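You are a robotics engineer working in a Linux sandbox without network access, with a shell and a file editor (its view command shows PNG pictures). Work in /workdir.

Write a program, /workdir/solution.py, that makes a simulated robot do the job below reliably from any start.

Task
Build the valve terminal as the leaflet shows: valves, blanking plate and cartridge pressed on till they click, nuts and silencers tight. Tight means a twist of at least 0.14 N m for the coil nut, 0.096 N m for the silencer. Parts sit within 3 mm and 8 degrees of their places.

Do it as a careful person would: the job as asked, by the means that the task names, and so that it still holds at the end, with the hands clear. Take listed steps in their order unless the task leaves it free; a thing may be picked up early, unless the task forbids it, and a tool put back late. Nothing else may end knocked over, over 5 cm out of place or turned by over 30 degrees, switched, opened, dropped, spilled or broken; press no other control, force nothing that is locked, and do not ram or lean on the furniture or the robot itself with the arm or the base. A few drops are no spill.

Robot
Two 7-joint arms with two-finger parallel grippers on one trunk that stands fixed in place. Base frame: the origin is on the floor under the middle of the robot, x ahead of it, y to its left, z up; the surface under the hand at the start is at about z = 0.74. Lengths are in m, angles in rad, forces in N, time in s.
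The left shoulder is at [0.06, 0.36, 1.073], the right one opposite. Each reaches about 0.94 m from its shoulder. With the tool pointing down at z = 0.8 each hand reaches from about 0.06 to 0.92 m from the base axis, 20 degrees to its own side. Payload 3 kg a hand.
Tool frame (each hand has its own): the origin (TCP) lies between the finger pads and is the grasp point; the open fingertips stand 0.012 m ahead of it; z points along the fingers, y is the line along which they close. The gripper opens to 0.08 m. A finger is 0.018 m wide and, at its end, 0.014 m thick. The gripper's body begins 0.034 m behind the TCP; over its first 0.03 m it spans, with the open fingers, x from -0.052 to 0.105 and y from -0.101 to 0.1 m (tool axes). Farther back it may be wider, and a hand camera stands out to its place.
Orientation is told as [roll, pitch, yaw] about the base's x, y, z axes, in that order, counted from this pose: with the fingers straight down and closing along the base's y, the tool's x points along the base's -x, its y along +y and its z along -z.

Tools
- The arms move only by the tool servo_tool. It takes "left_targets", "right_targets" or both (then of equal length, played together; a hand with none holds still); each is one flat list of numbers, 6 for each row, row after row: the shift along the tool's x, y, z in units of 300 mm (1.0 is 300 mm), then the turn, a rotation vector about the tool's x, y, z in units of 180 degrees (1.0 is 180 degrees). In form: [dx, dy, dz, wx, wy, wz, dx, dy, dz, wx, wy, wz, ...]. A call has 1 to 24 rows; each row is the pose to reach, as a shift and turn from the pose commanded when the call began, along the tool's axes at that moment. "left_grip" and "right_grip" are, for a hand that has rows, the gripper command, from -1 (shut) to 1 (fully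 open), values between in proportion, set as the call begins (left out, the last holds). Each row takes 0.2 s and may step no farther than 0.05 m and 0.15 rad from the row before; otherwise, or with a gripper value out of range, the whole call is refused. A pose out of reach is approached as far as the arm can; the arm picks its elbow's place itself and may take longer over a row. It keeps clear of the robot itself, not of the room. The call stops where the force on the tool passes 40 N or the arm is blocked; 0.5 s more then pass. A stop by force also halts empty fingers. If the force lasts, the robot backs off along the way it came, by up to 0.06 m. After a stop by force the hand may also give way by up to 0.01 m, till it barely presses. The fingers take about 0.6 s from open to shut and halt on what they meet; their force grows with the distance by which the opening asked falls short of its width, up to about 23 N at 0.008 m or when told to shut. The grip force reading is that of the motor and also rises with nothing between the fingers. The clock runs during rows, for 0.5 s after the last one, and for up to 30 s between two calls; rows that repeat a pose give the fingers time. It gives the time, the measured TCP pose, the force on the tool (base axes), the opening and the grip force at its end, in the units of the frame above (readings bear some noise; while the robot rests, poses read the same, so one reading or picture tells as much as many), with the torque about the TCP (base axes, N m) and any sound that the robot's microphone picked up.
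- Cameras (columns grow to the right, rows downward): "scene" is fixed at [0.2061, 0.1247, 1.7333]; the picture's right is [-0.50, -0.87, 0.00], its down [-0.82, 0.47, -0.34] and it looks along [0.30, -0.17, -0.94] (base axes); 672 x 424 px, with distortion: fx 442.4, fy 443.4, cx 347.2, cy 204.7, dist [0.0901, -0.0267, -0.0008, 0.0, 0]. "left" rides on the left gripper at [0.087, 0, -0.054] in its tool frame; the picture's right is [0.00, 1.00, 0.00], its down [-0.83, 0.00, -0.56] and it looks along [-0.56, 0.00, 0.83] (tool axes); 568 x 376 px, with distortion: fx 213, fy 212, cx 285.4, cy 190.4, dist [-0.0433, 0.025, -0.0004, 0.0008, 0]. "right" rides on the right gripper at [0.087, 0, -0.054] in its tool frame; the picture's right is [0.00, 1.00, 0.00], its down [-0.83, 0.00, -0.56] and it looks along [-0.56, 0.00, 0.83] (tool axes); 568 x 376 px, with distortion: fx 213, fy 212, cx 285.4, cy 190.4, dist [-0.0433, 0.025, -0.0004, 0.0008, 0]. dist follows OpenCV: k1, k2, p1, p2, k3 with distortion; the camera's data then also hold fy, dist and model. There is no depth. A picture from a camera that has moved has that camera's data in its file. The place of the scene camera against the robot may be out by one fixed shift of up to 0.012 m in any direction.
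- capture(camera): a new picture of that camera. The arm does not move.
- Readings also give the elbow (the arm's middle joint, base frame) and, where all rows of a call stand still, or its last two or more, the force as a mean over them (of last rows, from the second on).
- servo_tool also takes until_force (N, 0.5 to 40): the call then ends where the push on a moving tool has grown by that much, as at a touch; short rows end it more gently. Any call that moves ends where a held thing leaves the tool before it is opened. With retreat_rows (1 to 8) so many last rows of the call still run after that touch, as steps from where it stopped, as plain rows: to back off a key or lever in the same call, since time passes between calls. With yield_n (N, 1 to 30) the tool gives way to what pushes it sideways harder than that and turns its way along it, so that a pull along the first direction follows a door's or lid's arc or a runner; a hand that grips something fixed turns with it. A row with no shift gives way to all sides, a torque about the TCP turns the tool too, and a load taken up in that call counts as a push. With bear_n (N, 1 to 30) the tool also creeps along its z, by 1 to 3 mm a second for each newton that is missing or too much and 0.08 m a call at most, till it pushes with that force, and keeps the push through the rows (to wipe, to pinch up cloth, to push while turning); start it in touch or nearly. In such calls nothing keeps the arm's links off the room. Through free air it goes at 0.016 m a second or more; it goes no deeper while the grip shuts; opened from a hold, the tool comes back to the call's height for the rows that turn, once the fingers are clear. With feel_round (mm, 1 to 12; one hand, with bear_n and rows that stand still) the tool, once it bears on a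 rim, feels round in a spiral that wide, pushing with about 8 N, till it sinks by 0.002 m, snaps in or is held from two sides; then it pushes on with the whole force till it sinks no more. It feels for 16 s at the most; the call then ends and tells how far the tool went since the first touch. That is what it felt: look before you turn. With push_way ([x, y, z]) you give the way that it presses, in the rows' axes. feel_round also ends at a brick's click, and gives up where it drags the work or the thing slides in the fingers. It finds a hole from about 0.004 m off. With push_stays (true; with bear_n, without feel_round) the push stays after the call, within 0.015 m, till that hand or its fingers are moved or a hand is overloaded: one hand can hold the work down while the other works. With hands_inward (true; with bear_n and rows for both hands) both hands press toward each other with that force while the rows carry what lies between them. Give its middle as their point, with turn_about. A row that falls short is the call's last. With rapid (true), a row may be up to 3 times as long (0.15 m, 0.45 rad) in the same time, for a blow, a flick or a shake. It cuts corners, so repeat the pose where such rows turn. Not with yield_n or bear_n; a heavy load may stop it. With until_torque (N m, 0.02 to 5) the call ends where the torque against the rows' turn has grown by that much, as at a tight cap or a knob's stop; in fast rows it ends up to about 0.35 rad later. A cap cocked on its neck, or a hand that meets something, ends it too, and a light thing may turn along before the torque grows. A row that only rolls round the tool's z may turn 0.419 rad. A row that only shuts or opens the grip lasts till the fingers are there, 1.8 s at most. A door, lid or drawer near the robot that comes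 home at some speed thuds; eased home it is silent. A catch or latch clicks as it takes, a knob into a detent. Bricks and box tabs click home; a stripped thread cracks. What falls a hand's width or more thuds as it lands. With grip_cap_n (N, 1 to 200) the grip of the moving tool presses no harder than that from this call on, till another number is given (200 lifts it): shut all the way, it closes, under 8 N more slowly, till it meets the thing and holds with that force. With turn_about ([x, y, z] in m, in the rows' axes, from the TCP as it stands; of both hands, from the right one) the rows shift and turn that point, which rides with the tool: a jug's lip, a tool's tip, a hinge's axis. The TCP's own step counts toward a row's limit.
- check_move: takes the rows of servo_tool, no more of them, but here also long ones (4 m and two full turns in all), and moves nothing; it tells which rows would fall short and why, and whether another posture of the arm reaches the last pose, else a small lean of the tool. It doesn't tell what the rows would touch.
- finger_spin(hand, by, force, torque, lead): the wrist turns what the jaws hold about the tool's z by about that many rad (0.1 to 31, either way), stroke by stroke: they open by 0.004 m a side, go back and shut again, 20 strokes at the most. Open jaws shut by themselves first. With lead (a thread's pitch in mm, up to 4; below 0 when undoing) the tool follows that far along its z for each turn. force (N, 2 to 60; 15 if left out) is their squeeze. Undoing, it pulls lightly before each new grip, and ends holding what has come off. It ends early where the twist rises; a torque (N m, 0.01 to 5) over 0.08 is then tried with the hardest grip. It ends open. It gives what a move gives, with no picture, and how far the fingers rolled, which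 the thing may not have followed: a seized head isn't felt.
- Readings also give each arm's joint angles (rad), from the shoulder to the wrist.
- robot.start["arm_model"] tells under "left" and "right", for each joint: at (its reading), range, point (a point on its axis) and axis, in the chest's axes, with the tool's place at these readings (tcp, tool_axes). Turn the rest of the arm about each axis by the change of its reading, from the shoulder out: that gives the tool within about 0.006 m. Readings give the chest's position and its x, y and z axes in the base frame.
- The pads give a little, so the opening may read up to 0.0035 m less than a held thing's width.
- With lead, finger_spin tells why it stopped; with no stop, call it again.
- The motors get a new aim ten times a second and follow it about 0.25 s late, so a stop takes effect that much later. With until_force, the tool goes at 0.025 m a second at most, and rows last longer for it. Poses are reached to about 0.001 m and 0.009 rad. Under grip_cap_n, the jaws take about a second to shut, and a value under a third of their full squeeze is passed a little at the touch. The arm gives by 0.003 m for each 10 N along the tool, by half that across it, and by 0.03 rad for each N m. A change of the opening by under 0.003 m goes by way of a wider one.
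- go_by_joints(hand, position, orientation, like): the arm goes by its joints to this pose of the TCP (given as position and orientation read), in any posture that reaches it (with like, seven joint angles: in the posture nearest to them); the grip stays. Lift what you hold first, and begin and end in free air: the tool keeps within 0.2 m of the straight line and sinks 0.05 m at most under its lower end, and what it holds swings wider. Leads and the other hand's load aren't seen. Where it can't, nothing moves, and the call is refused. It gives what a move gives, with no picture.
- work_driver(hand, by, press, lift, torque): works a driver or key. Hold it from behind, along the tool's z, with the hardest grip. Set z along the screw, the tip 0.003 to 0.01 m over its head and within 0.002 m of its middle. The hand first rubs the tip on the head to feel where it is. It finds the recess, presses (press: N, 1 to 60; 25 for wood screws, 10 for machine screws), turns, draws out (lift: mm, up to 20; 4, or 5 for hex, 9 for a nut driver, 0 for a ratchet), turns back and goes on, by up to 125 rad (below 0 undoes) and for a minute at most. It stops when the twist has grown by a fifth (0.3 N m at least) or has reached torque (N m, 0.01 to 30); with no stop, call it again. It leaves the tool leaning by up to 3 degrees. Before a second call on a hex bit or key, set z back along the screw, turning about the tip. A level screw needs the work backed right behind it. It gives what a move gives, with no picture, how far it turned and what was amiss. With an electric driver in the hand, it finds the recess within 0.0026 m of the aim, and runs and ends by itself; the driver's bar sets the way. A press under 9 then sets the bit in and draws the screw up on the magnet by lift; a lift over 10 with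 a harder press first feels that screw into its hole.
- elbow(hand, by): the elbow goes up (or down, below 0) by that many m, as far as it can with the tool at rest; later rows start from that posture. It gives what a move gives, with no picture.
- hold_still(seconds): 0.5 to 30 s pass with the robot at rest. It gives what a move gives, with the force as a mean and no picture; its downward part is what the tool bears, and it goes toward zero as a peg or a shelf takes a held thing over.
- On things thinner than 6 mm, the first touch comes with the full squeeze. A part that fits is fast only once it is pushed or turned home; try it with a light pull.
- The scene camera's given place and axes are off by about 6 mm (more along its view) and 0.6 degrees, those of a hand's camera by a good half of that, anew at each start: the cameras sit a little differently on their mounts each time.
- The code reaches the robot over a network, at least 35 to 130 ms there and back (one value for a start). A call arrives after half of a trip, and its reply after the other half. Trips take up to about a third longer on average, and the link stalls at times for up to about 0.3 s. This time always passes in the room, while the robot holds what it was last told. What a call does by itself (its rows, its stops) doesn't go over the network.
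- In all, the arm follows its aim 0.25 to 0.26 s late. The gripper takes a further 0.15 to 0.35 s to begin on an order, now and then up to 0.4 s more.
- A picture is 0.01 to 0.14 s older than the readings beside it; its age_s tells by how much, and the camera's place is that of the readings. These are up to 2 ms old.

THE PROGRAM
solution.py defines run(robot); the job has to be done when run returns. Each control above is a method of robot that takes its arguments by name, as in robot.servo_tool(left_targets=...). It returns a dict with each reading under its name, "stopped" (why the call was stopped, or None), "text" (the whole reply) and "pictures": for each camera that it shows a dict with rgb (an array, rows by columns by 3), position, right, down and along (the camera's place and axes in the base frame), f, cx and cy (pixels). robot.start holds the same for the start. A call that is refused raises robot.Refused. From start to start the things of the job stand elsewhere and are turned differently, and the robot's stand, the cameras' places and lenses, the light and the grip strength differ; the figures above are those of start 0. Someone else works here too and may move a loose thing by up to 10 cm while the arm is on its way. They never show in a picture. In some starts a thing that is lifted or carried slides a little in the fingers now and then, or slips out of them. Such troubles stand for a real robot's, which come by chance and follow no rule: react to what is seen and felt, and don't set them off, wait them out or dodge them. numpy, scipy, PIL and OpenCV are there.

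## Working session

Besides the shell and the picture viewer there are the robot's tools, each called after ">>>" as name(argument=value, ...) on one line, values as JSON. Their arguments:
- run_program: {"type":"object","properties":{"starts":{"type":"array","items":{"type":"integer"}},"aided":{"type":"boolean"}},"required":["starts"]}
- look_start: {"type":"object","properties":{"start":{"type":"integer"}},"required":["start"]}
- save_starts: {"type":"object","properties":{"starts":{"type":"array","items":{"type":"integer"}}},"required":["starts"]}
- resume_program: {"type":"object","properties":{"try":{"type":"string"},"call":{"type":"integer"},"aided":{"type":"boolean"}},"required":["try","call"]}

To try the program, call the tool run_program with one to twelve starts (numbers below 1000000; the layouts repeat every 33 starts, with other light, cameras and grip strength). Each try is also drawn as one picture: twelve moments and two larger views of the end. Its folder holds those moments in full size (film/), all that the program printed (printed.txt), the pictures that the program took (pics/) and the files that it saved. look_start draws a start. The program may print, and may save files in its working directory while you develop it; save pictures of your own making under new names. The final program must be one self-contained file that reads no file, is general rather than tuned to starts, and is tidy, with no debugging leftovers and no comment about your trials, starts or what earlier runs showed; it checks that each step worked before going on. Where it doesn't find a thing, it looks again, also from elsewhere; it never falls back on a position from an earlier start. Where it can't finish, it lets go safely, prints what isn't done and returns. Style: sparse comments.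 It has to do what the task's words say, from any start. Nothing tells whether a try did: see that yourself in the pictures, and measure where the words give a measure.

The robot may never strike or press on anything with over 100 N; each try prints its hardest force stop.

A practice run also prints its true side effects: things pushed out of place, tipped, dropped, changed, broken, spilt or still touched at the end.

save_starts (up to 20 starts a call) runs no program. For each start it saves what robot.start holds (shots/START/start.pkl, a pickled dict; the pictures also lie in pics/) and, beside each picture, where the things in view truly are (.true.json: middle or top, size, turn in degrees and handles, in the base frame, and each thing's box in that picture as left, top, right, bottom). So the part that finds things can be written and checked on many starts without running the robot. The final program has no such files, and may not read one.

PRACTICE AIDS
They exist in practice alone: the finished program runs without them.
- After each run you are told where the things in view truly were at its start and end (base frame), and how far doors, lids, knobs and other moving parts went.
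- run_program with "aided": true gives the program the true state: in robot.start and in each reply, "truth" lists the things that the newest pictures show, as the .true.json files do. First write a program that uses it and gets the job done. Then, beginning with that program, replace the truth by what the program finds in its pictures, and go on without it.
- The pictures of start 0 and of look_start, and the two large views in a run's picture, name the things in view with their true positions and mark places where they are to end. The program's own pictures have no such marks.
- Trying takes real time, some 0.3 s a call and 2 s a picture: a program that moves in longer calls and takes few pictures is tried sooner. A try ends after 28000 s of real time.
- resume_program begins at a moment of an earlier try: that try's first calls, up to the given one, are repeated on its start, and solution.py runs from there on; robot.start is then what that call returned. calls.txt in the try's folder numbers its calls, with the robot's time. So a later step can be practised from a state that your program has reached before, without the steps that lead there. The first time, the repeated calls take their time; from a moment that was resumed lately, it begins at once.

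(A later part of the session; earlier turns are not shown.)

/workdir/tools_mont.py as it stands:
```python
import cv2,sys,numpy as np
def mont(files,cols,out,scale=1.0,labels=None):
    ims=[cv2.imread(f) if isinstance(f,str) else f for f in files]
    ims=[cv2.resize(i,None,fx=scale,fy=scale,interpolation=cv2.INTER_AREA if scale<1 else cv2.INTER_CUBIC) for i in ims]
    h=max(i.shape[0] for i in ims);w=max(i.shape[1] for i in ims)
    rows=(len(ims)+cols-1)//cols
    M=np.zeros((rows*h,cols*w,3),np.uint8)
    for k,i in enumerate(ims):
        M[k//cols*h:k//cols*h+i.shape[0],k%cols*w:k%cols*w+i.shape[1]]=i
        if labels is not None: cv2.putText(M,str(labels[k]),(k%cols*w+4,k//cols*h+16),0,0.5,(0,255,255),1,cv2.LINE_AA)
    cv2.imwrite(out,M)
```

>>> run_program(starts=[0,1,2,3,4,5,6,7,8,18,19,30], aided=true)

```text
start 0: the program ran to its end; ended at 110 s after 80 calls; force stops 0; side effects: none; picture: runs/013_start0/film.png
truly, at the start (base frame, m): solenoid coil middle [0.425, -0.143, 0.76], turned 59.0 degrees; solenoid coil middle [0.544, -0.06, 0.764], turned -165.0 degrees; solenoid coil middle [0.646, -0.156, 0.764], turned -178.0 degrees; red valve middle [0.451, 0.047, 0.781], turned 138.0 degrees; yellow valve middle [0.486, 0.226, 0.781], turned 150.0 degrees; green valve middle [0.745, 0.002, 0.781], turned -89.0 degrees; coil nut middle [0.452, 0.153, 0.754], turned -134.0 degrees; coil nut middle [0.495, 0.107, 0.754], turned 41.0 degrees; coil nut middle [0.739, 0.13, 0.754], turned -66.0 degrees; blanking plate middle [0.691, 0.297, 0.755], turned -113.0 degrees; silencer middle [0.57, 0.162, 0.766], turned 8.0 degrees; silencer middle [0.77, -0.212, 0.766], turned 6.0 degrees; supply cartridge middle [0.497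, -0.099, 0.763], turned 83.0 degrees; valve manifold middle [0.641, 0.01, 0.77], turned -90.0 degrees; lab shirt middle [0.557, 0.491, 0.79]; valve kit board middle [0.606, 0.01, 0.748], turned -90.0 degrees
truly, at the end (base frame, m): solenoid coil middle [0.425, -0.143, 0.76], turned 59.0 degrees; solenoid coil middle [0.544, -0.06, 0.764], turned -165.0 degrees; solenoid coil middle [0.646, -0.156, 0.764], turned -178.0 degrees; red valve middle [0.451, 0.047, 0.781], turned 138.0 degrees; yellow valve middle [0.486, 0.226, 0.781], turned 150.0 degrees; green valve middle [0.745, 0.002, 0.781], turned -89.0 degrees; coil nut middle [0.452, 0.153, 0.754], turned -134.0 degrees; coil nut middle [0.495, 0.107, 0.754], turned 41.0 degrees; coil nut middle [0.739, 0.13, 0.754], turned -66.0 degrees; blanking plate middle [0.691, 0.297, 0.755], turned -113.0 degrees; silencer middle [0.57, 0.162, 0.766], turned 8.0 degrees; silencer middle [0.77, -0.212, 0.766], turned 6.0 degrees; supply cartridge middle [0.497, -0.099, 0.763], turned 83.0 degrees; valve kit leaflet middle [0.905, -0.01, 0.873], turned -88.0 degrees; valve manifold middle [0.641, 0.01, 0.77], turned -90.0 degrees; folded lab shirt middle [0.605, -0.444, 0.769], turned -89.0 degrees

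start 1: the program ran to its end; ended at 114 s after 80 calls; force stops 0; side effects: none; picture: runs/013_start1/film.png
truly, at the start (base frame, m): solenoid coil middle [0.608, -0.061, 0.764], turned -158.0 degrees; solenoid coil middle [0.669, -0.186, 0.764], turned 171.0 degrees; solenoid coil middle [0.53, -0.15, 0.761], turned 129.0 degrees; red valve middle [0.588, 0.277, 0.781], turned 0.0 degrees; yellow valve middle [0.661, 0.232, 0.781], turned -16.0 degrees; green valve middle [0.535, 0.301, 0.777], turned -171.0 degrees; coil nut middle [0.551, -0.014, 0.754], turned -115.0 degrees; coil nut middle [0.748, -0.216, 0.754], turned 54.0 degrees; coil nut middle [0.661, 0.307, 0.746], turned 35.0 degrees; blanking plate middle [0.641, 0.123, 0.756], turned -30.0 degrees; silencer middle [0.566, 0.16, 0.766], turned 170.0 degrees; silencer middle [0.694, -0.24, 0.766], turned -160.0 degrees; supply cartridge middle [0.593, -0.144, 0.763], turned -110.0 degrees; valve manifold middle [0.741, 0.01, 0.77], turned -90.0 degrees; valve kit board middle [0.706, 0.01, 0.748], turned -90.0 degrees; lab shirt middle [0.657, 0.491, 0.79]
truly, at the end (base frame, m): solenoid coil middle [0.608, -0.061, 0.764], turned -158.0 degrees; solenoid coil middle [0.669, -0.186, 0.764], turned 171.0 degrees; solenoid coil middle [0.53, -0.15, 0.761], turned 129.0 degrees; red valve middle [0.588, 0.277, 0.781], turned 0.0 degrees; yellow valve middle [0.661, 0.232, 0.781], turned -16.0 degrees; green valve middle [0.535, 0.301, 0.777], turned -171.0 degrees; coil nut middle [0.551, -0.014, 0.754], turned -115.0 degrees; coil nut middle [0.748, -0.216, 0.754], turned 54.0 degrees; coil nut middle [0.661, 0.307, 0.746], turned 35.0 degrees; blanking plate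 middle [0.641, 0.123, 0.756], turned -30.0 degrees; silencer middle [0.566, 0.16, 0.766], turned 170.0 degrees; silencer middle [0.694, -0.24, 0.766], turned -160.0 degrees; supply cartridge middle [0.593, -0.144, 0.763], turned -110.0 degrees; valve manifold middle [0.741, 0.01, 0.77], turned -90.0 degrees; folded lab shirt middle [0.705, -0.444, 0.769], turned -89.0 degrees; folded lab shirt middle [0.722, -0.439, 0.749], turned -91.0 degrees

start 2: the program crashed; ended at 0 s after 0 calls; force stops 0; side effects: none; picture: runs/013_start2/film.png
truly, at the start (base frame, m): solenoid coil middle [0.449, -0.172, 0.764], turned 166.0 degrees; solenoid coil middle [0.33, -0.098, 0.762], turned -133.0 degrees; solenoid coil middle [0.534, -0.289, 0.764], turned -93.0 degrees; red valve middle [0.412, 0.083, 0.781], turned 98.0 degrees; yellow valve middle [0.38, -0.177, 0.781], turned -134.0 degrees; green valve middle [0.414, 0.024, 0.781], turned 5.0 degrees; coil nut middle [0.353, 0.073, 0.754], turned 142.0 degrees; coil nut middle [0.507, 0.116, 0.754], turned 156.0 degrees; coil nut middle [0.654, -0.164, 0.754], turned 84.0 degrees; blanking plate middle [0.587, 0.177, 0.756], turned 158.0 degrees; silencer middle [0.365, 0.158, 0.766], turned -86.0 degrees; silencer middle [0.654, -0.255, 0.766], turned -70.0 degrees; supply cartridge middle [0.665, -0.106, 0.763], turned -128.0 degrees; lab shirt middle [0.677, 0.391, 0.79]; wash basket middle [0.571, 0.385, 0.77], turned 90.0 degrees; lab shirt middle [0.457, 0.391, 0.79]
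truly, at the end (base frame, m): solenoid coil middle [0.449, -0.172, 0.764], turned 166.0 degrees; solenoid coil middle [0.33, -0.098, 0.762], turned -133.0 degrees; solenoid coil middle [0.534, -0.289, 0.764], turned -93.0 degrees; red valve middle [0.412, 0.083, 0.781], turned 98.0 degrees; yellow valve middle [0.38, -0.177, 0.781], turned -134.0 degrees; green valve middle [0.414, 0.024, 0.781], turned 5.0 degrees; coil nut middle [0.353, 0.073, 0.754], turned 142.0 degrees; coil nut middle [0.507, 0.116, 0.754], turned 156.0 degrees; coil nut middle [0.654, -0.164, 0.754], turned 84.0 degrees; blanking plate middle [0.587, 0.177, 0.756], turned 158.0 degrees; silencer middle [0.365, 0.158, 0.766], turned -86.0 degrees; silencer middle [0.654, -0.255, 0.766], turned -70.0 degrees; supply cartridge middle [0.665, -0.106, 0.763], turned -128.0 degrees; lab shirt middle [0.677, 0.391, 0.79]; wash basket middle [0.571, 0.385, 0.77], turned 90.0 degrees; lab shirt middle [0.457, 0.391, 0.79]
Traceback (most recent call last):
  File "solution.py", line 281, in run
    M=M[0]['centre'] if M else np.add([t for t in things.values() if t['name']=='valve kit board'][0]['centre'],[0.035,0,0])
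                                      ~~~~~~~~~~~~~~~~~~~~~~~~~~~~~~~~~~~~~~~~~~~~~~~~~~~~~~~~~~~~^^^
IndexError: list index out of range

start 3: the program ran to its end; ended at 95 s after 76 calls; force stops 0; side effects: none; picture: runs/013_start3/film.png
truly, at the start (base frame, m): solenoid coil middle [0.738, -0.269, 0.764], turned 159.0 degrees; solenoid coil middle [0.644, -0.231, 0.764], turned -21.0 degrees; solenoid coil middle [0.459, -0.099, 0.753], turned 84.0 degrees; red valve middle [0.499, 0.11, 0.781], turned -46.0 degrees; yellow valve middle [0.786, -0.016, 0.781], turned 11.0 degrees; green valve middle [0.772, 0.214, 0.781], turned -108.0 degrees; coil nut middle [0.687, 0.234, 0.754], turned -57.0 degrees; coil nut middle [0.661, 0.174, 0.754], turned 87.0 degrees; coil nut middle [0.586, -0.087, 0.754], turned -36.0 degrees; blanking plate middle [0.524, 0.186, 0.756], turned -145.0 degrees; silencer middle [0.575, 0.127, 0.766], turned -6.0 degrees; silencer middle [0.793, -0.153, 0.766], turned 51.0 degrees; supply cartridge middle [0.514, -0.168, 0.763], turned -144.0 degrees; lab shirt middle [0.607, 0.441, 0.79]; valve manifold middle [0.691, -0.04, 0.77], turned -90.0 degrees; valve kit board middle [0.656, -0.04, 0.748], turned -90.0 degrees
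truly, at the end (base frame, m): solenoid coil middle [0.738, -0.269, 0.764], turned 159.0 degrees; solenoid coil middle [0.644, -0.231, 0.764], turned -21.0 degrees; solenoid coil middle [0.459, -0.099, 0.753], turned 84.0 degrees; red valve middle [0.499, 0.11, 0.781], turned -46.0 degrees; yellow valve middle [0.786, -0.016, 0.781], turned 11.0 degrees; green valve middle [0.772, 0.214, 0.781], turned -108.0 degrees; coil nut middle [0.687, 0.234, 0.754], turned -57.0 degrees; coil nut middle [0.661, 0.174, 0.754], turned 87.0 degrees; coil nut middle [0.586, -0.087, 0.754], turned -36.0 degrees; blanking plate middle [0.524, 0.186, 0.756], turned -145.0 degrees; silencer middle [0.575, 0.127, 0.766], turned -6.0 degrees; silencer middle [0.793, -0.153, 0.766], turned 51.0 degrees; supply cartridge middle [0.514, -0.168, 0.763], turned -144.0 degrees; valve manifold middle [0.691, -0.04, 0.77], turned -90.0 degrees; valve kit board middle [0.656, -0.04, 0.748], turned -90.0 degrees; valve kit leaflet middle [0.97, 0.037, 0.873], turned -90.0 degrees

start 4: the program ran to its end; ended at 83 s after 64 calls; force stops 0; side effects: none; picture: runs/013_start4/film.png
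truly, at the start (base frame, m): solenoid coil middle [0.617, -0.023, 0.764], turned -176.0 degrees; solenoid coil middle [0.386, -0.191, 0.764], turned -116.0 degrees; solenoid coil middle [0.38, -0.274, 0.764], turned -123.0 degrees; red valve middle [0.395, -0.081, 0.781], turned 162.0 degrees; yellow valve middle [0.376, 0.019, 0.781], turned 96.0 degrees; green valve middle [0.296, -0.033, 0.781], turned 25.0 degrees; coil nut middle [0.316, -0.197, 0.754], turned -151.0 degrees; coil nut middle [0.441, 0.23, 0.754], turned -155.0 degrees; coil nut middle [0.524, -0.275, 0.754], turned 154.0 degrees; blanking plate middle [0.28, 0.156, 0.754], turned -80.0 degrees; silencer middle [0.301, 0.202, 0.766], turned -122.0 degrees; silencer middle [0.301, -0.284, 0.766], turned 83.0 degrees; supply cartridge middle [0.265, -0.116, 0.756], turned -115.0 degrees; valve manifold middle [0.491, -0.04, 0.77], turned -90.0 degrees; folded lab shirt middle [0.455, -0.494, 0.769], turned -89.0 degrees; folded lab shirt middle [0.472, -0.489, 0.749], turned -91.0 degrees
truly, at the end (base frame, m): solenoid coil middle [0.617, -0.023, 0.764], turned -176.0 degrees; solenoid coil middle [0.386, -0.191, 0.764], turned -116.0 degrees; solenoid coil middle [0.38, -0.274, 0.764], turned -123.0 degrees; red valve middle [0.395, -0.081, 0.781], turned 162.0 degrees; yellow valve middle [0.376, 0.019, 0.781], turned 96.0 degrees; green valve middle [0.296, -0.033, 0.781], turned 25.0 degrees; coil nut middle [0.316, -0.197, 0.754], turned -151.0 degrees; coil nut middle [0.441, 0.23, 0.754], turned -155.0 degrees; coil nut middle [0.524, -0.275, 0.754], turned 154.0 degrees; blanking plate middle [0.28, 0.156, 0.754], turned -80.0 degrees; silencer middle [0.301, 0.202, 0.766],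 turned -122.0 degrees; silencer middle [0.301, -0.284, 0.766], turned 83.0 degrees; supply cartridge middle [0.265, -0.116, 0.756], turned -115.0 degrees; folded lab shirt middle [0.455, -0.494, 0.769], turned -89.0 degrees; folded lab shirt middle [0.472, -0.489, 0.749], turned -91.0 degrees; valve manifold middle [0.491, -0.04, 0.77], turned -90.0 degrees

start 5: the program ran to its end; ended at 97 s after 72 calls; force stops 0; side effects: none; picture: runs/013_start5/film.png
truly, at the start (base frame, m): solenoid coil middle [0.855, -0.314, 0.764], turned 143.0 degrees; solenoid coil middle [0.678, -0.327, 0.764], turned 40.0 degrees; solenoid coil middle [0.854, -0.088, 0.764], turned -134.0 degrees; red valve middle [0.585, -0.122, 0.781], turned -17.0 degrees; yellow valve middle [0.665, 0.203, 0.778], turned 152.0 degrees; green valve middle [0.85, 0.09, 0.781], turned 110.0 degrees; coil nut middle [0.773, 0.13, 0.754], turned 131.0 degrees; coil nut middle [0.528, 0.087, 0.746], turned 47.0 degrees; coil nut middle [0.563, -0.265, 0.754], turned 46.0 degrees; blanking plate middle [0.574, 0.025, 0.756], turned -94.0 degrees; silencer middle [0.833, 0.046, 0.766], turned -95.0 degrees; silencer middle [0.654, -0.196, 0.766], turned -54.0 degrees; supply cartridge middle [0.527, -0.179, 0.756], turned 73.0 degrees; lab shirt middle [0.657, 0.391, 0.79]; valve kit board middle [0.706, -0.09, 0.748], turned -90.0 degrees; valve manifold middle [0.741, -0.09, 0.77], turned -90.0 degrees
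truly, at the end (base frame, m): solenoid coil middle [0.855, -0.314, 0.764], turned 143.0 degrees; solenoid coil middle [0.678, -0.327, 0.764], turned 40.0 degrees; solenoid coil middle [0.854, -0.088, 0.764], turned -134.0 degrees; red valve middle [0.585, -0.122, 0.781], turned -17.0 degrees; yellow valve middle [0.665, 0.203, 0.778], turned 152.0 degrees; green valve middle [0.85, 0.09, 0.781], turned 110.0 degrees; coil nut middle [0.773, 0.13, 0.754], turned 131.0 degrees; coil nut middle [0.528, 0.087, 0.746], turned 47.0 degrees; coil nut middle [0.563, -0.265, 0.754], turned 46.0 degrees; blanking plate middle [0.574, 0.025, 0.756], turned -94.0 degrees; silencer middle [0.833, 0.046, 0.766], turned -95.0 degrees; silencer middle [0.654, -0.196, 0.766], turned -54.0 degrees; supply cartridge middle [0.527, -0.179, 0.756], turned 73.0 degrees; valve manifold middle [0.741, -0.09, 0.77], turned -90.0 degrees; valve kit leaflet middle [1.037, -0.103, 0.873], turned -86.0 degrees; folded lab shirt middle [0.705, -0.544, 0.769], turned -89.0 degrees

start 6: the program ran to its end; ended at 105 s after 80 calls; force stops 0; side effects: none; picture: runs/013_start6/film.png
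truly, at the start (base frame, m): solenoid coil middle [0.687, -0.189, 0.764], turned 24.0 degrees; solenoid coil middle [0.593, -0.204, 0.764], turned -155.0 degrees; solenoid coil middle [0.512, -0.136, 0.764], turned -80.0 degrees; red valve middle [0.692, 0.237, 0.781], turned 140.0 degrees; yellow valve middle [0.504, 0.286, 0.781], turned 60.0 degrees; green valve middle [0.494, -0.013, 0.781], turned 74.0 degrees; coil nut middle [0.577, 0.124, 0.754], turned -143.0 degrees; coil nut middle [0.738, -0.199, 0.754], turned 16.0 degrees; coil nut middle [0.809, 0.111, 0.754], turned 142.0 degrees; blanking plate middle [0.482, 0.154, 0.754], turned 128.0 degrees; silencer middle [0.627, 0.309, 0.749], turned -180.0 degrees; silencer middle [0.566, -0.081, 0.766], turned -76.0 degrees; supply cartridge middle [0.785, -0.207, 0.763], turned -51.0 degrees; folded lab shirt middle [0.655, -0.444, 0.769], turned -89.0 degrees; folded lab shirt middle [0.672, -0.439, 0.749], turned -91.0 degrees; valve manifold middle [0.691, 0.01, 0.77], turned -90.0 degrees
truly, at the end (base frame, m): solenoid coil middle [0.687, -0.189, 0.764], turned 24.0 degrees; solenoid coil middle [0.593, -0.204, 0.764], turned -155.0 degrees; solenoid coil middle [0.512, -0.136, 0.764], turned -80.0 degrees; red valve middle [0.692, 0.237, 0.781], turned 140.0 degrees; yellow valve middle [0.504, 0.286, 0.781], turned 60.0 degrees; green valve middle [0.494, -0.013, 0.781], turned 74.0 degrees; coil nut middle [0.577, 0.124, 0.754], turned -143.0 degrees; coil nut middle [0.738, -0.199, 0.754], turned 16.0 degrees; coil nut middle [0.809, 0.111, 0.754], turned 142.0 degrees; blanking plate middle [0.482, 0.154, 0.754], turned 128.0 degrees; silencer middle [0.627, 0.309, 0.749], turned -180.0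 degrees; silencer middle [0.566, -0.081, 0.766], turned -76.0 degrees; supply cartridge middle [0.785, -0.207, 0.763], turned -51.0 degrees; valve manifold middle [0.691, 0.01, 0.77], turned -90.0 degrees; valve kit leaflet middle [0.978, -0.004, 0.873], turned -97.0 degrees; valve kit board middle [0.656, 0.01, 0.748], turned -90.0 degrees

start 7: the program ran to its end; ended at 101 s after 76 calls; force stops 0; side effects: none; picture: runs/013_start7/film.png
truly, at the start (base frame, m): solenoid coil middle [0.591, -0.313, 0.764], turned 137.0 degrees; solenoid coil middle [0.687, -0.097, 0.764], turned -68.0 degrees; solenoid coil middle [0.404, -0.305, 0.764], turned -129.0 degrees; red valve middle [0.403, 0.127, 0.781], turned -18.0 degrees; yellow valve middle [0.347, -0.136, 0.753], turned -3.0 degrees; green valve middle [0.438, -0.133, 0.781], turned 5.0 degrees; coil nut middle [0.504, 0.023, 0.754], turned 100.0 degrees; coil nut middle [0.495, -0.155, 0.754], turned 115.0 degrees; coil nut middle [0.705, 0.078, 0.754], turned 124.0 degrees; blanking plate middle [0.394, -0.206, 0.756], turned -132.0 degrees; silencer middle [0.622, 0.13, 0.766], turned 61.0 degrees; silencer middle [0.531, -0.264, 0.766], turned -52.0 degrees; supply cartridge middle [0.674, -0.318, 0.763], turned -175.0 degrees; valve manifold middle [0.591, -0.09, 0.77], turned -90.0 degrees; valve kit board middle [0.556, -0.09, 0.748], turned -90.0 degrees; lab shirt middle [0.507, 0.391, 0.79]
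truly, at the end (base frame, m): solenoid coil middle [0.591, -0.313, 0.764], turned 137.0 degrees; solenoid coil middle [0.687, -0.097, 0.764], turned -68.0 degrees; solenoid coil middle [0.404, -0.305, 0.764], turned -129.0 degrees; red valve middle [0.403, 0.127, 0.781], turned -18.0 degrees; yellow valve middle [0.347, -0.136, 0.753], turned -3.0 degrees; green valve middle [0.438, -0.133, 0.781], turned 5.0 degrees; coil nut middle [0.504, 0.023, 0.754], turned 100.0 degrees; coil nut middle [0.495, -0.155, 0.754], turned 115.0 degrees; coil nut middle [0.705, 0.078, 0.754], turned 124.0 degrees; blanking plate middle [0.394, -0.206, 0.756], turned -132.0 degrees; silencer middle [0.622, 0.13, 0.766], turned 61.0 degrees; silencer middle [0.531, -0.264, 0.766], turned -52.0 degrees; supply cartridge middle [0.674, -0.318, 0.763], turned -175.0 degrees; valve manifold middle [0.591, -0.09, 0.77], turned -90.0 degrees; valve kit leaflet middle [0.871, -0.104, 0.873], turned -80.0 degrees; valve kit board middle [0.556, -0.09, 0.748], turned -90.0 degrees

start 8: the program ran to its end; ended at 91 s after 68 calls; force stops 0; side effects: none; picture: runs/013_start8/film.png
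truly, at the start (base frame, m): solenoid coil middle [0.668, -0.155, 0.764], turned -90.0 degrees; solenoid coil middle [0.905, -0.219, 0.764], turned 159.0 degrees; solenoid coil middle [0.6, 0.044, 0.764], turned -46.0 degrees; red valve middle [0.681, 0.272, 0.781], turned -153.0 degrees; yellow valve middle [0.638, -0.091, 0.781], turned 27.0 degrees; green valve middle [0.796, 0.282, 0.781], turned 94.0 degrees; coil nut middle [0.752, -0.173, 0.754], turned 148.0 degrees; coil nut middle [0.706, -0.021, 0.754], turned 157.0 degrees; coil nut middle [0.598, -0.174, 0.754], turned -30.0 degrees; blanking plate middle [0.605, 0.147, 0.756], turned -95.0 degrees; silencer middle [0.569, 0.303, 0.759], turned -119.0 degrees; silencer middle [0.596, -0.219, 0.766], turned -126.0 degrees; supply cartridge middle [0.714, -0.209, 0.763], turned -14.0 degrees; folded lab shirt middle [0.755, -0.444, 0.769], turned -89.0 degrees; folded lab shirt middle [0.772, -0.439, 0.749], turned -91.0 degrees; valve manifold middle [0.791, 0.01, 0.77], turned -90.0 degrees
truly, at the end (base frame, m): solenoid coil middle [0.668, -0.155, 0.764], turned -90.0 degrees; solenoid coil middle [0.905, -0.219, 0.764], turned 159.0 degrees; solenoid coil middle [0.6, 0.044, 0.764], turned -46.0 degrees; red valve middle [0.681, 0.272, 0.781], turned -153.0 degrees; yellow valve middle [0.638, -0.091, 0.781], turned 27.0 degrees; green valve middle [0.796, 0.282, 0.781], turned 94.0 degrees; coil nut middle [0.752, -0.173, 0.754], turned 148.0 degrees; coil nut middle [0.706, -0.021, 0.754], turned 157.0 degrees; coil nut middle [0.598, -0.174, 0.754], turned -30.0 degrees; blanking plate middle [0.605, 0.147, 0.756], turned -95.0 degrees; silencer middle [0.569, 0.303, 0.759], turned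 -119.0 degrees; silencer middle [0.596, -0.219, 0.766], turned -126.0 degrees; supply cartridge middle [0.714, -0.209, 0.763], turned -14.0 degrees; valve manifold middle [0.791, 0.01, 0.77], turned -90.0 degrees; valve kit board middle [0.756, 0.01, 0.748], turned -90.0 degrees; folded lab shirt middle [0.755, -0.444, 0.769], turned -89.0 degrees

start 18: the program crashed; ended at 0 s after 0 calls; force stops 0; side effects: none; picture: runs/013_start18/film.png
truly, at the start (base frame, m): solenoid coil middle [0.485, 0.056, 0.763], turned -135.0 degrees; solenoid coil middle [0.568, -0.175, 0.764], turned 133.0 degrees; solenoid coil middle [0.464, -0.08, 0.753], turned 85.0 degrees; red valve middle [0.529, 0.117, 0.781], turned -88.0 degrees; yellow valve middle [0.623, 0.141, 0.781], turned -169.0 degrees; green valve middle [0.699, 0.1, 0.781], turned -118.0 degrees; coil nut middle [0.773, 0.13, 0.754], turned 12.0 degrees; coil nut middle [0.721, 0.16, 0.754], turned 84.0 degrees; coil nut middle [0.637, 0.075, 0.754], turned 70.0 degrees; blanking plate middle [0.472, -0.007, 0.748], turned 167.0 degrees; silencer middle [0.593, -0.102, 0.766], turned 92.0 degrees; silencer middle [0.742, -0.321, 0.766], turned -166.0 degrees; supply cartridge middle [0.714, -0.286, 0.763], turned -73.0 degrees; lab shirt middle [0.607, 0.391, 0.79]; wash basket middle [0.721, 0.385, 0.77], turned 90.0 degrees; lab shirt middle [0.827, 0.392, 0.79]
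truly, at the end (base frame, m): solenoid coil middle [0.485, 0.056, 0.763], turned -135.0 degrees; solenoid coil middle [0.568, -0.175, 0.764], turned 133.0 degrees; solenoid coil middle [0.464, -0.08, 0.753], turned 85.0 degrees; red valve middle [0.529, 0.117, 0.781], turned -88.0 degrees; yellow valve middle [0.623, 0.141, 0.781], turned -169.0 degrees; green valve middle [0.699, 0.1, 0.781], turned -118.0 degrees; coil nut middle [0.773, 0.13, 0.754], turned 12.0 degrees; coil nut middle [0.721, 0.16, 0.754], turned 84.0 degrees; coil nut middle [0.637, 0.075, 0.754], turned 70.0 degrees; blanking plate middle [0.472, -0.007, 0.748], turned 167.0 degrees; silencer middle [0.593, -0.102, 0.766], turned 92.0 degrees; silencer middle [0.742, -0.321, 0.766], turned -166.0 degrees; supply cartridge middle [0.714, -0.286, 0.763], turned -73.0 degrees; lab shirt middle [0.607, 0.391, 0.79]; wash basket middle [0.721, 0.385, 0.77], turned 90.0 degrees; lab shirt middle [0.827, 0.392, 0.79]
Traceback (most recent call last):
  File "solution.py", line 281, in run
    M=M[0]['centre'] if M else np.add([t for t in things.values() if t['name']=='valve kit board'][0]['centre'],[0.035,0,0])
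                                      ~~~~~~~~~~~~~~~~~~~~~~~~~~~~~~~~~~~~~~~~~~~~~~~~~~~~~~~~~~~~^^^
IndexError: list index out of range

start 19: the program ran to its end; ended at 91 s after 72 calls; force stops 0; side effects: none; picture: runs/013_start19/film.png
truly, at the start (base frame, m): solenoid coil middle [0.602, -0.351, 0.764], turned -112.0 degrees; solenoid coil middle [0.826, -0.381, 0.764], turned 102.0 degrees; solenoid coil middle [0.598, -0.293, 0.764], turned -162.0 degrees; red valve middle [0.513, 0.101, 0.775], turned 24.0 degrees; yellow valve middle [0.572, -0.061, 0.781], turned -170.0 degrees; green valve middle [0.861, -0.094, 0.781], turned 10.0 degrees; coil nut middle [0.534, -0.196, 0.751], turned 33.0 degrees; coil nut middle [0.853, -0.011, 0.754], turned -168.0 degrees; coil nut middle [0.841, -0.226, 0.754], turned -3.0 degrees; blanking plate middle [0.741, 0.064, 0.756], turned -77.0 degrees; silencer middle [0.582, -0.207, 0.766], turned 130.0 degrees; silencer middle [0.523, -0.355, 0.759], turned -65.0 degrees; supply cartridge middle [0.675, -0.314, 0.763], turned -76.0 degrees; lab shirt middle [0.657, 0.341, 0.79]; valve kit board middle [0.706, -0.14, 0.748], turned -90.0 degrees; valve manifold middle [0.741, -0.14, 0.77], turned -90.0 degrees
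truly, at the end (base frame, m): solenoid coil middle [0.602, -0.351, 0.764], turned -112.0 degrees; solenoid coil middle [0.826, -0.381, 0.764], turned 102.0 degrees; solenoid coil middle [0.598, -0.293, 0.764], turned -162.0 degrees; red valve middle [0.513, 0.101, 0.775], turned 24.0 degrees; yellow valve middle [0.572, -0.061, 0.781], turned -170.0 degrees; green valve middle [0.861, -0.094, 0.781], turned 10.0 degrees; coil nut middle [0.534, -0.196, 0.751], turned 33.0 degrees; coil nut middle [0.853, -0.011, 0.754], turned -168.0 degrees; coil nut middle [0.841, -0.226, 0.754], turned -3.0 degrees; blanking plate middle [0.741, 0.064, 0.756], turned -77.0 degrees; silencer middle [0.582, -0.207, 0.766], turned 130.0 degrees; silencer middle [0.523, -0.355, 0.759], turned -65.0 degrees; supply cartridge middle [0.675, -0.314, 0.763], turned -76.0 degrees; valve manifold middle [0.741, -0.14, 0.77], turned -90.0 degrees; valve kit leaflet middle [1.023, -0.114, 0.873], turned -89.0 degrees; valve kit board middle [0.706, -0.14, 0.748], turned -90.0 degrees

start 30: the program crashed; ended at 0 s after 0 calls; force stops 0; side effects: none; picture: runs/013_start30/film.png
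truly, at the start (base frame, m): solenoid coil middle [0.843, -0.112, 0.764], turned -139.0 degrees; solenoid coil middle [0.685, -0.175, 0.764], turned -99.0 degrees; solenoid coil middle [0.749, -0.214, 0.764], turned -5.0 degrees; red valve middle [0.493, 0.031, 0.753], turned 9.0 degrees; yellow valve middle [0.764, 0.27, 0.781], turned 39.0 degrees; green valve middle [0.848, 0.259, 0.781], turned 76.0 degrees; coil nut middle [0.689, 0.278, 0.754], turned -22.0 degrees; coil nut middle [0.845, 0.209, 0.754], turned 161.0 degrees; coil nut middle [0.704, 0.162, 0.754], turned -91.0 degrees; blanking plate middle [0.607, 0.123, 0.756], turned 102.0 degrees; silencer middle [0.524, 0.285, 0.759], turned 140.0 degrees; silencer middle [0.634, -0.078, 0.766], turned -125.0 degrees; supply cartridge middle [0.813, -0.19, 0.763], turned -136.0 degrees; lab shirt middle [0.657, 0.491, 0.79]; wash basket middle [0.771, 0.485, 0.77], turned 90.0 degrees; lab shirt middle [0.877, 0.491, 0.79]
truly, at the end (base frame, m): solenoid coil middle [0.843, -0.112, 0.764], turned -139.0 degrees; solenoid coil middle [0.685, -0.175, 0.764], turned -99.0 degrees; solenoid coil middle [0.749, -0.214, 0.764], turned -5.0 degrees; red valve middle [0.493, 0.031, 0.753], turned 9.0 degrees; yellow valve middle [0.764, 0.27, 0.781], turned 39.0 degrees; green valve middle [0.848, 0.259, 0.781], turned 76.0 degrees; coil nut middle [0.689, 0.278, 0.754], turned -22.0 degrees; coil nut middle [0.845, 0.209, 0.754], turned 161.0 degrees; coil nut middle [0.704, 0.162, 0.754], turned -91.0 degrees; blanking plate middle [0.607, 0.123, 0.756], turned 102.0 degrees; silencer middle [0.524, 0.285, 0.759], turned 140.0 degrees; silencer middle [0.634, -0.078, 0.766], turned -125.0 degrees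; supply cartridge middle [0.813, -0.19, 0.763], turned -136.0 degrees; lab shirt middle [0.657, 0.491, 0.79]; wash basket middle [0.771, 0.485, 0.77], turned 90.0 degrees; lab shirt middle [0.877, 0.491, 0.79]
Traceback (most recent call last):
  File "solution.py", line 281, in run
    M=M[0]['centre'] if M else np.add([t for t in things.values() if t['name']=='valve kit board'][0]['centre'],[0.035,0,0])
                                      ~~~~~~~~~~~~~~~~~~~~~~~~~~~~~~~~~~~~~~~~~~~~~~~~~~~~~~~~~~~~^^^
IndexError: list index out of range
```

```bash
cd /workdir; cut -c1-150 runs/013_start4/exp.txt | head -40; grep -h -v "None$" runs/013*/exp.txt | cut -c1-200 | head -30
```

```text
park right True dt 2.0 miss [0.316 1.   ] dq [ 0.198 -0.007 -0.171  0.    -0.07   0.003  0.061] None
survey left True dt 1.9 miss [0.794 4.597] dq [-0.392 -0.012  0.393  0.006  0.046 -0.013 -0.034] None
survey left True dt 2.1 miss [0.988 4.383] dq [-0.275  0.004  0.278  0.001 -0.041  0.003  0.031] None
survey left True dt 2.3 miss [1.016 1.683] dq [-0.2    0.001  0.201 -0.005  0.035  0.009 -0.026] None
survey left True dt 2.3 miss [0.671 3.663] dq [-0.305 -0.011  0.316  0.003  0.108 -0.009 -0.081] None
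over left True dt 1.9 miss [1.02  4.206] dq [-0.188 -0.008  0.208 -0.001  0.083  0.006 -0.057] None
down left True dt 1.2 miss [1.631 5.199] dq [-0.208  0.002  0.216 -0.004  0.027  0.002 -0.012] None
up left True dt 1.3 miss [2.52  3.899] dq [-0.188 -0.011  0.204  0.007  0.08  -0.    -0.064] None
over left True dt 3.6 miss [0.424 5.992] dq [-0.644 -0.     0.644 -0.002 -0.012  0.005  0.007] None
down left True dt 1.2 miss [0.825 4.654] dq [-0.677  0.042  0.635 -0.002 -0.274  0.01   0.201] None
up left True dt 1.3 miss [0.949 4.347] dq [-0.732 -0.002  0.73   0.     0.     0.003 -0.005] None
unreachable part silencer [-0.19   0.242  0.018]
over left True dt 1.5 miss [1.631 4.5  ] dq [-0.618  0.009  0.614  0.001 -0.026 -0.004  0.017] None
down left True dt 1.2 miss [1.281 5.59 ] dq [-0.578  0.035  0.541 -0.008 -0.251  0.014  0.185] None
up left True dt 1.3 miss [1.063 2.499] dq [-0.62   0.002  0.618  0.004 -0.023 -0.002  0.021] None
over left True dt 2.0 miss [1.446 3.635] dq [-0.371 -0.008  0.382 -0.005  0.072  0.008 -0.055] None
down left True dt 1.1 miss [0.949 5.664] dq [-0.381  0.008  0.354 -0.005 -0.129  0.01   0.098] None
up left True dt 1.3 miss [0.787 6.818] dq [-0.38  -0.011  0.393  0.006  0.073 -0.006 -0.057] None
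over left True dt 2.6 miss [1.414 3.755] dq [-0.432  0.066  0.504 -0.009 -0.387  0.046  0.229] None
down left True dt 1.2 miss [1.761 2.215] dq [-0.394  0.066  0.452 -0.023 -0.428  0.06   0.252] None
up left True dt 1.3 miss [1.082 2.215] dq [-0.444  0.071  0.517 -0.011 -0.398  0.047  0.236] None
park left True dt 3.6 miss [3.801 7.552] dq [-0.328 -0.031  0.279 -0.     0.134  0.016 -0.113] None
survey right True dt 2.8 miss [1.722 1.968] dq [-0.543  0.     0.541  0.002 -0.002 -0.     0.001] None
survey right True dt 2.3 miss [1.593 2.141] dq [-0.453  0.004  0.457 -0.004 -0.015  0.005  0.015] None
survey right True dt 2.3 miss [1.362 9.063] dq [-0.224 -0.004  0.227 -0.002  0.065  0.009 -0.052] None
survey right True dt 2.3 miss [1.329 5.404] dq [-0.328 -0.022  0.368  0.002  0.22   0.003 -0.155] None
over right False dt 2.9 miss [1.315 2.858] dq [-0.678 -0.027  1.101  0.146  1.377  0.09  -0.893] None
down right True dt 1.6 miss [1.005 5.334] dq [-1.025 -0.478  1.768  0.015  3.268  0.244 -2.448] None
up right False dt 1.3 miss [1.356 6.8  ] dq [-0.81  -0.168  1.271  0.12   1.58   0.231 -1.019] None
unreachable part silencer [-0.19  -0.244  0.018]
over right True dt 3.8 miss [1.265 3.632] dq [-0.508 -0.039  0.562 -0.002  0.236 -0.003 -0.175] None
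down right True dt 1.2 miss [1.526 5.093] dq [-0.585 -0.009  0.602  0.002  0.067 -0.003 -0.048] None
up right True dt 1.3 miss [1.49  2.251] dq [-0.537 -0.05   0.599 -0.002  0.257  0.    -0.186] None
over right True dt 1.7 miss [1.288 6.014] dq [-0.437 -0.019  0.457 -0.     0.119  0.007 -0.086] None
down right True dt 1.1 miss [0.949 5.555] dq [-0.46  -0.     0.457 -0.001 -0.006  0.002  0.005] None
up right True dt 1.3 miss [1.179 3.936] dq [-0.429 -0.016  0.45  -0.     0.115 -0.002 -0.086] None
over right True dt 4.4 miss [1.425 2.02 ] dq [-1.166 -0.355  1.319 -0.06   0.852  0.222 -0.597] None
down right True dt 1.2 miss [0.51  5.534] dq [-1.6   -0.391  1.798 -0.065  0.902  0.173 -0.641] None
up right True dt 1.3 miss [0.49  5.544] dq [-1.153 -0.313  1.304 -0.056  0.806  0.19  -0.568] None
over right True dt 1.6 miss [1.338 3.043] dq [-1.369 -0.23   1.417 -0.023  0.468  0.07  -0.34 ] None
unreachable part coil nut [0.112 0.129 0.006]
unreachable part green valve [0.12  0.046 0.033]
unreachable part silencer [-0.19   0.242  0.018]
unreachable part silencer [-0.19  -0.244  0.018]
unreachable part solenoid coil [0.113 0.002 0.016]
unreachable part solenoid coil [ 0.114 -0.229  0.016]
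```

```bash
cd /workdir; mkdir -p data; for d in runs/013_start*; do s=${d##*start}; [ -f $d/data.pkl ] && cp $d/data.pkl data/$s.pkl; done; ls data; python - <<'EOF'
import pickle
from tools_mont import mont
D=pickle.load(open('data/3.pkl','rb'))
S=[e for e in D['log'] if e['tag']=='survey']
mont([e['pic']['rgb'][...,::-1].copy() for e in S]+[D['log'][5]['pic']['rgb'][...,::-1].copy()],3,'tmp/m.png',1.1)
EOF
```

```text
0.pkl
1.pkl
19.pkl
3.pkl
4.pkl
5.pkl
6.pkl
7.pkl
8.pkl
```

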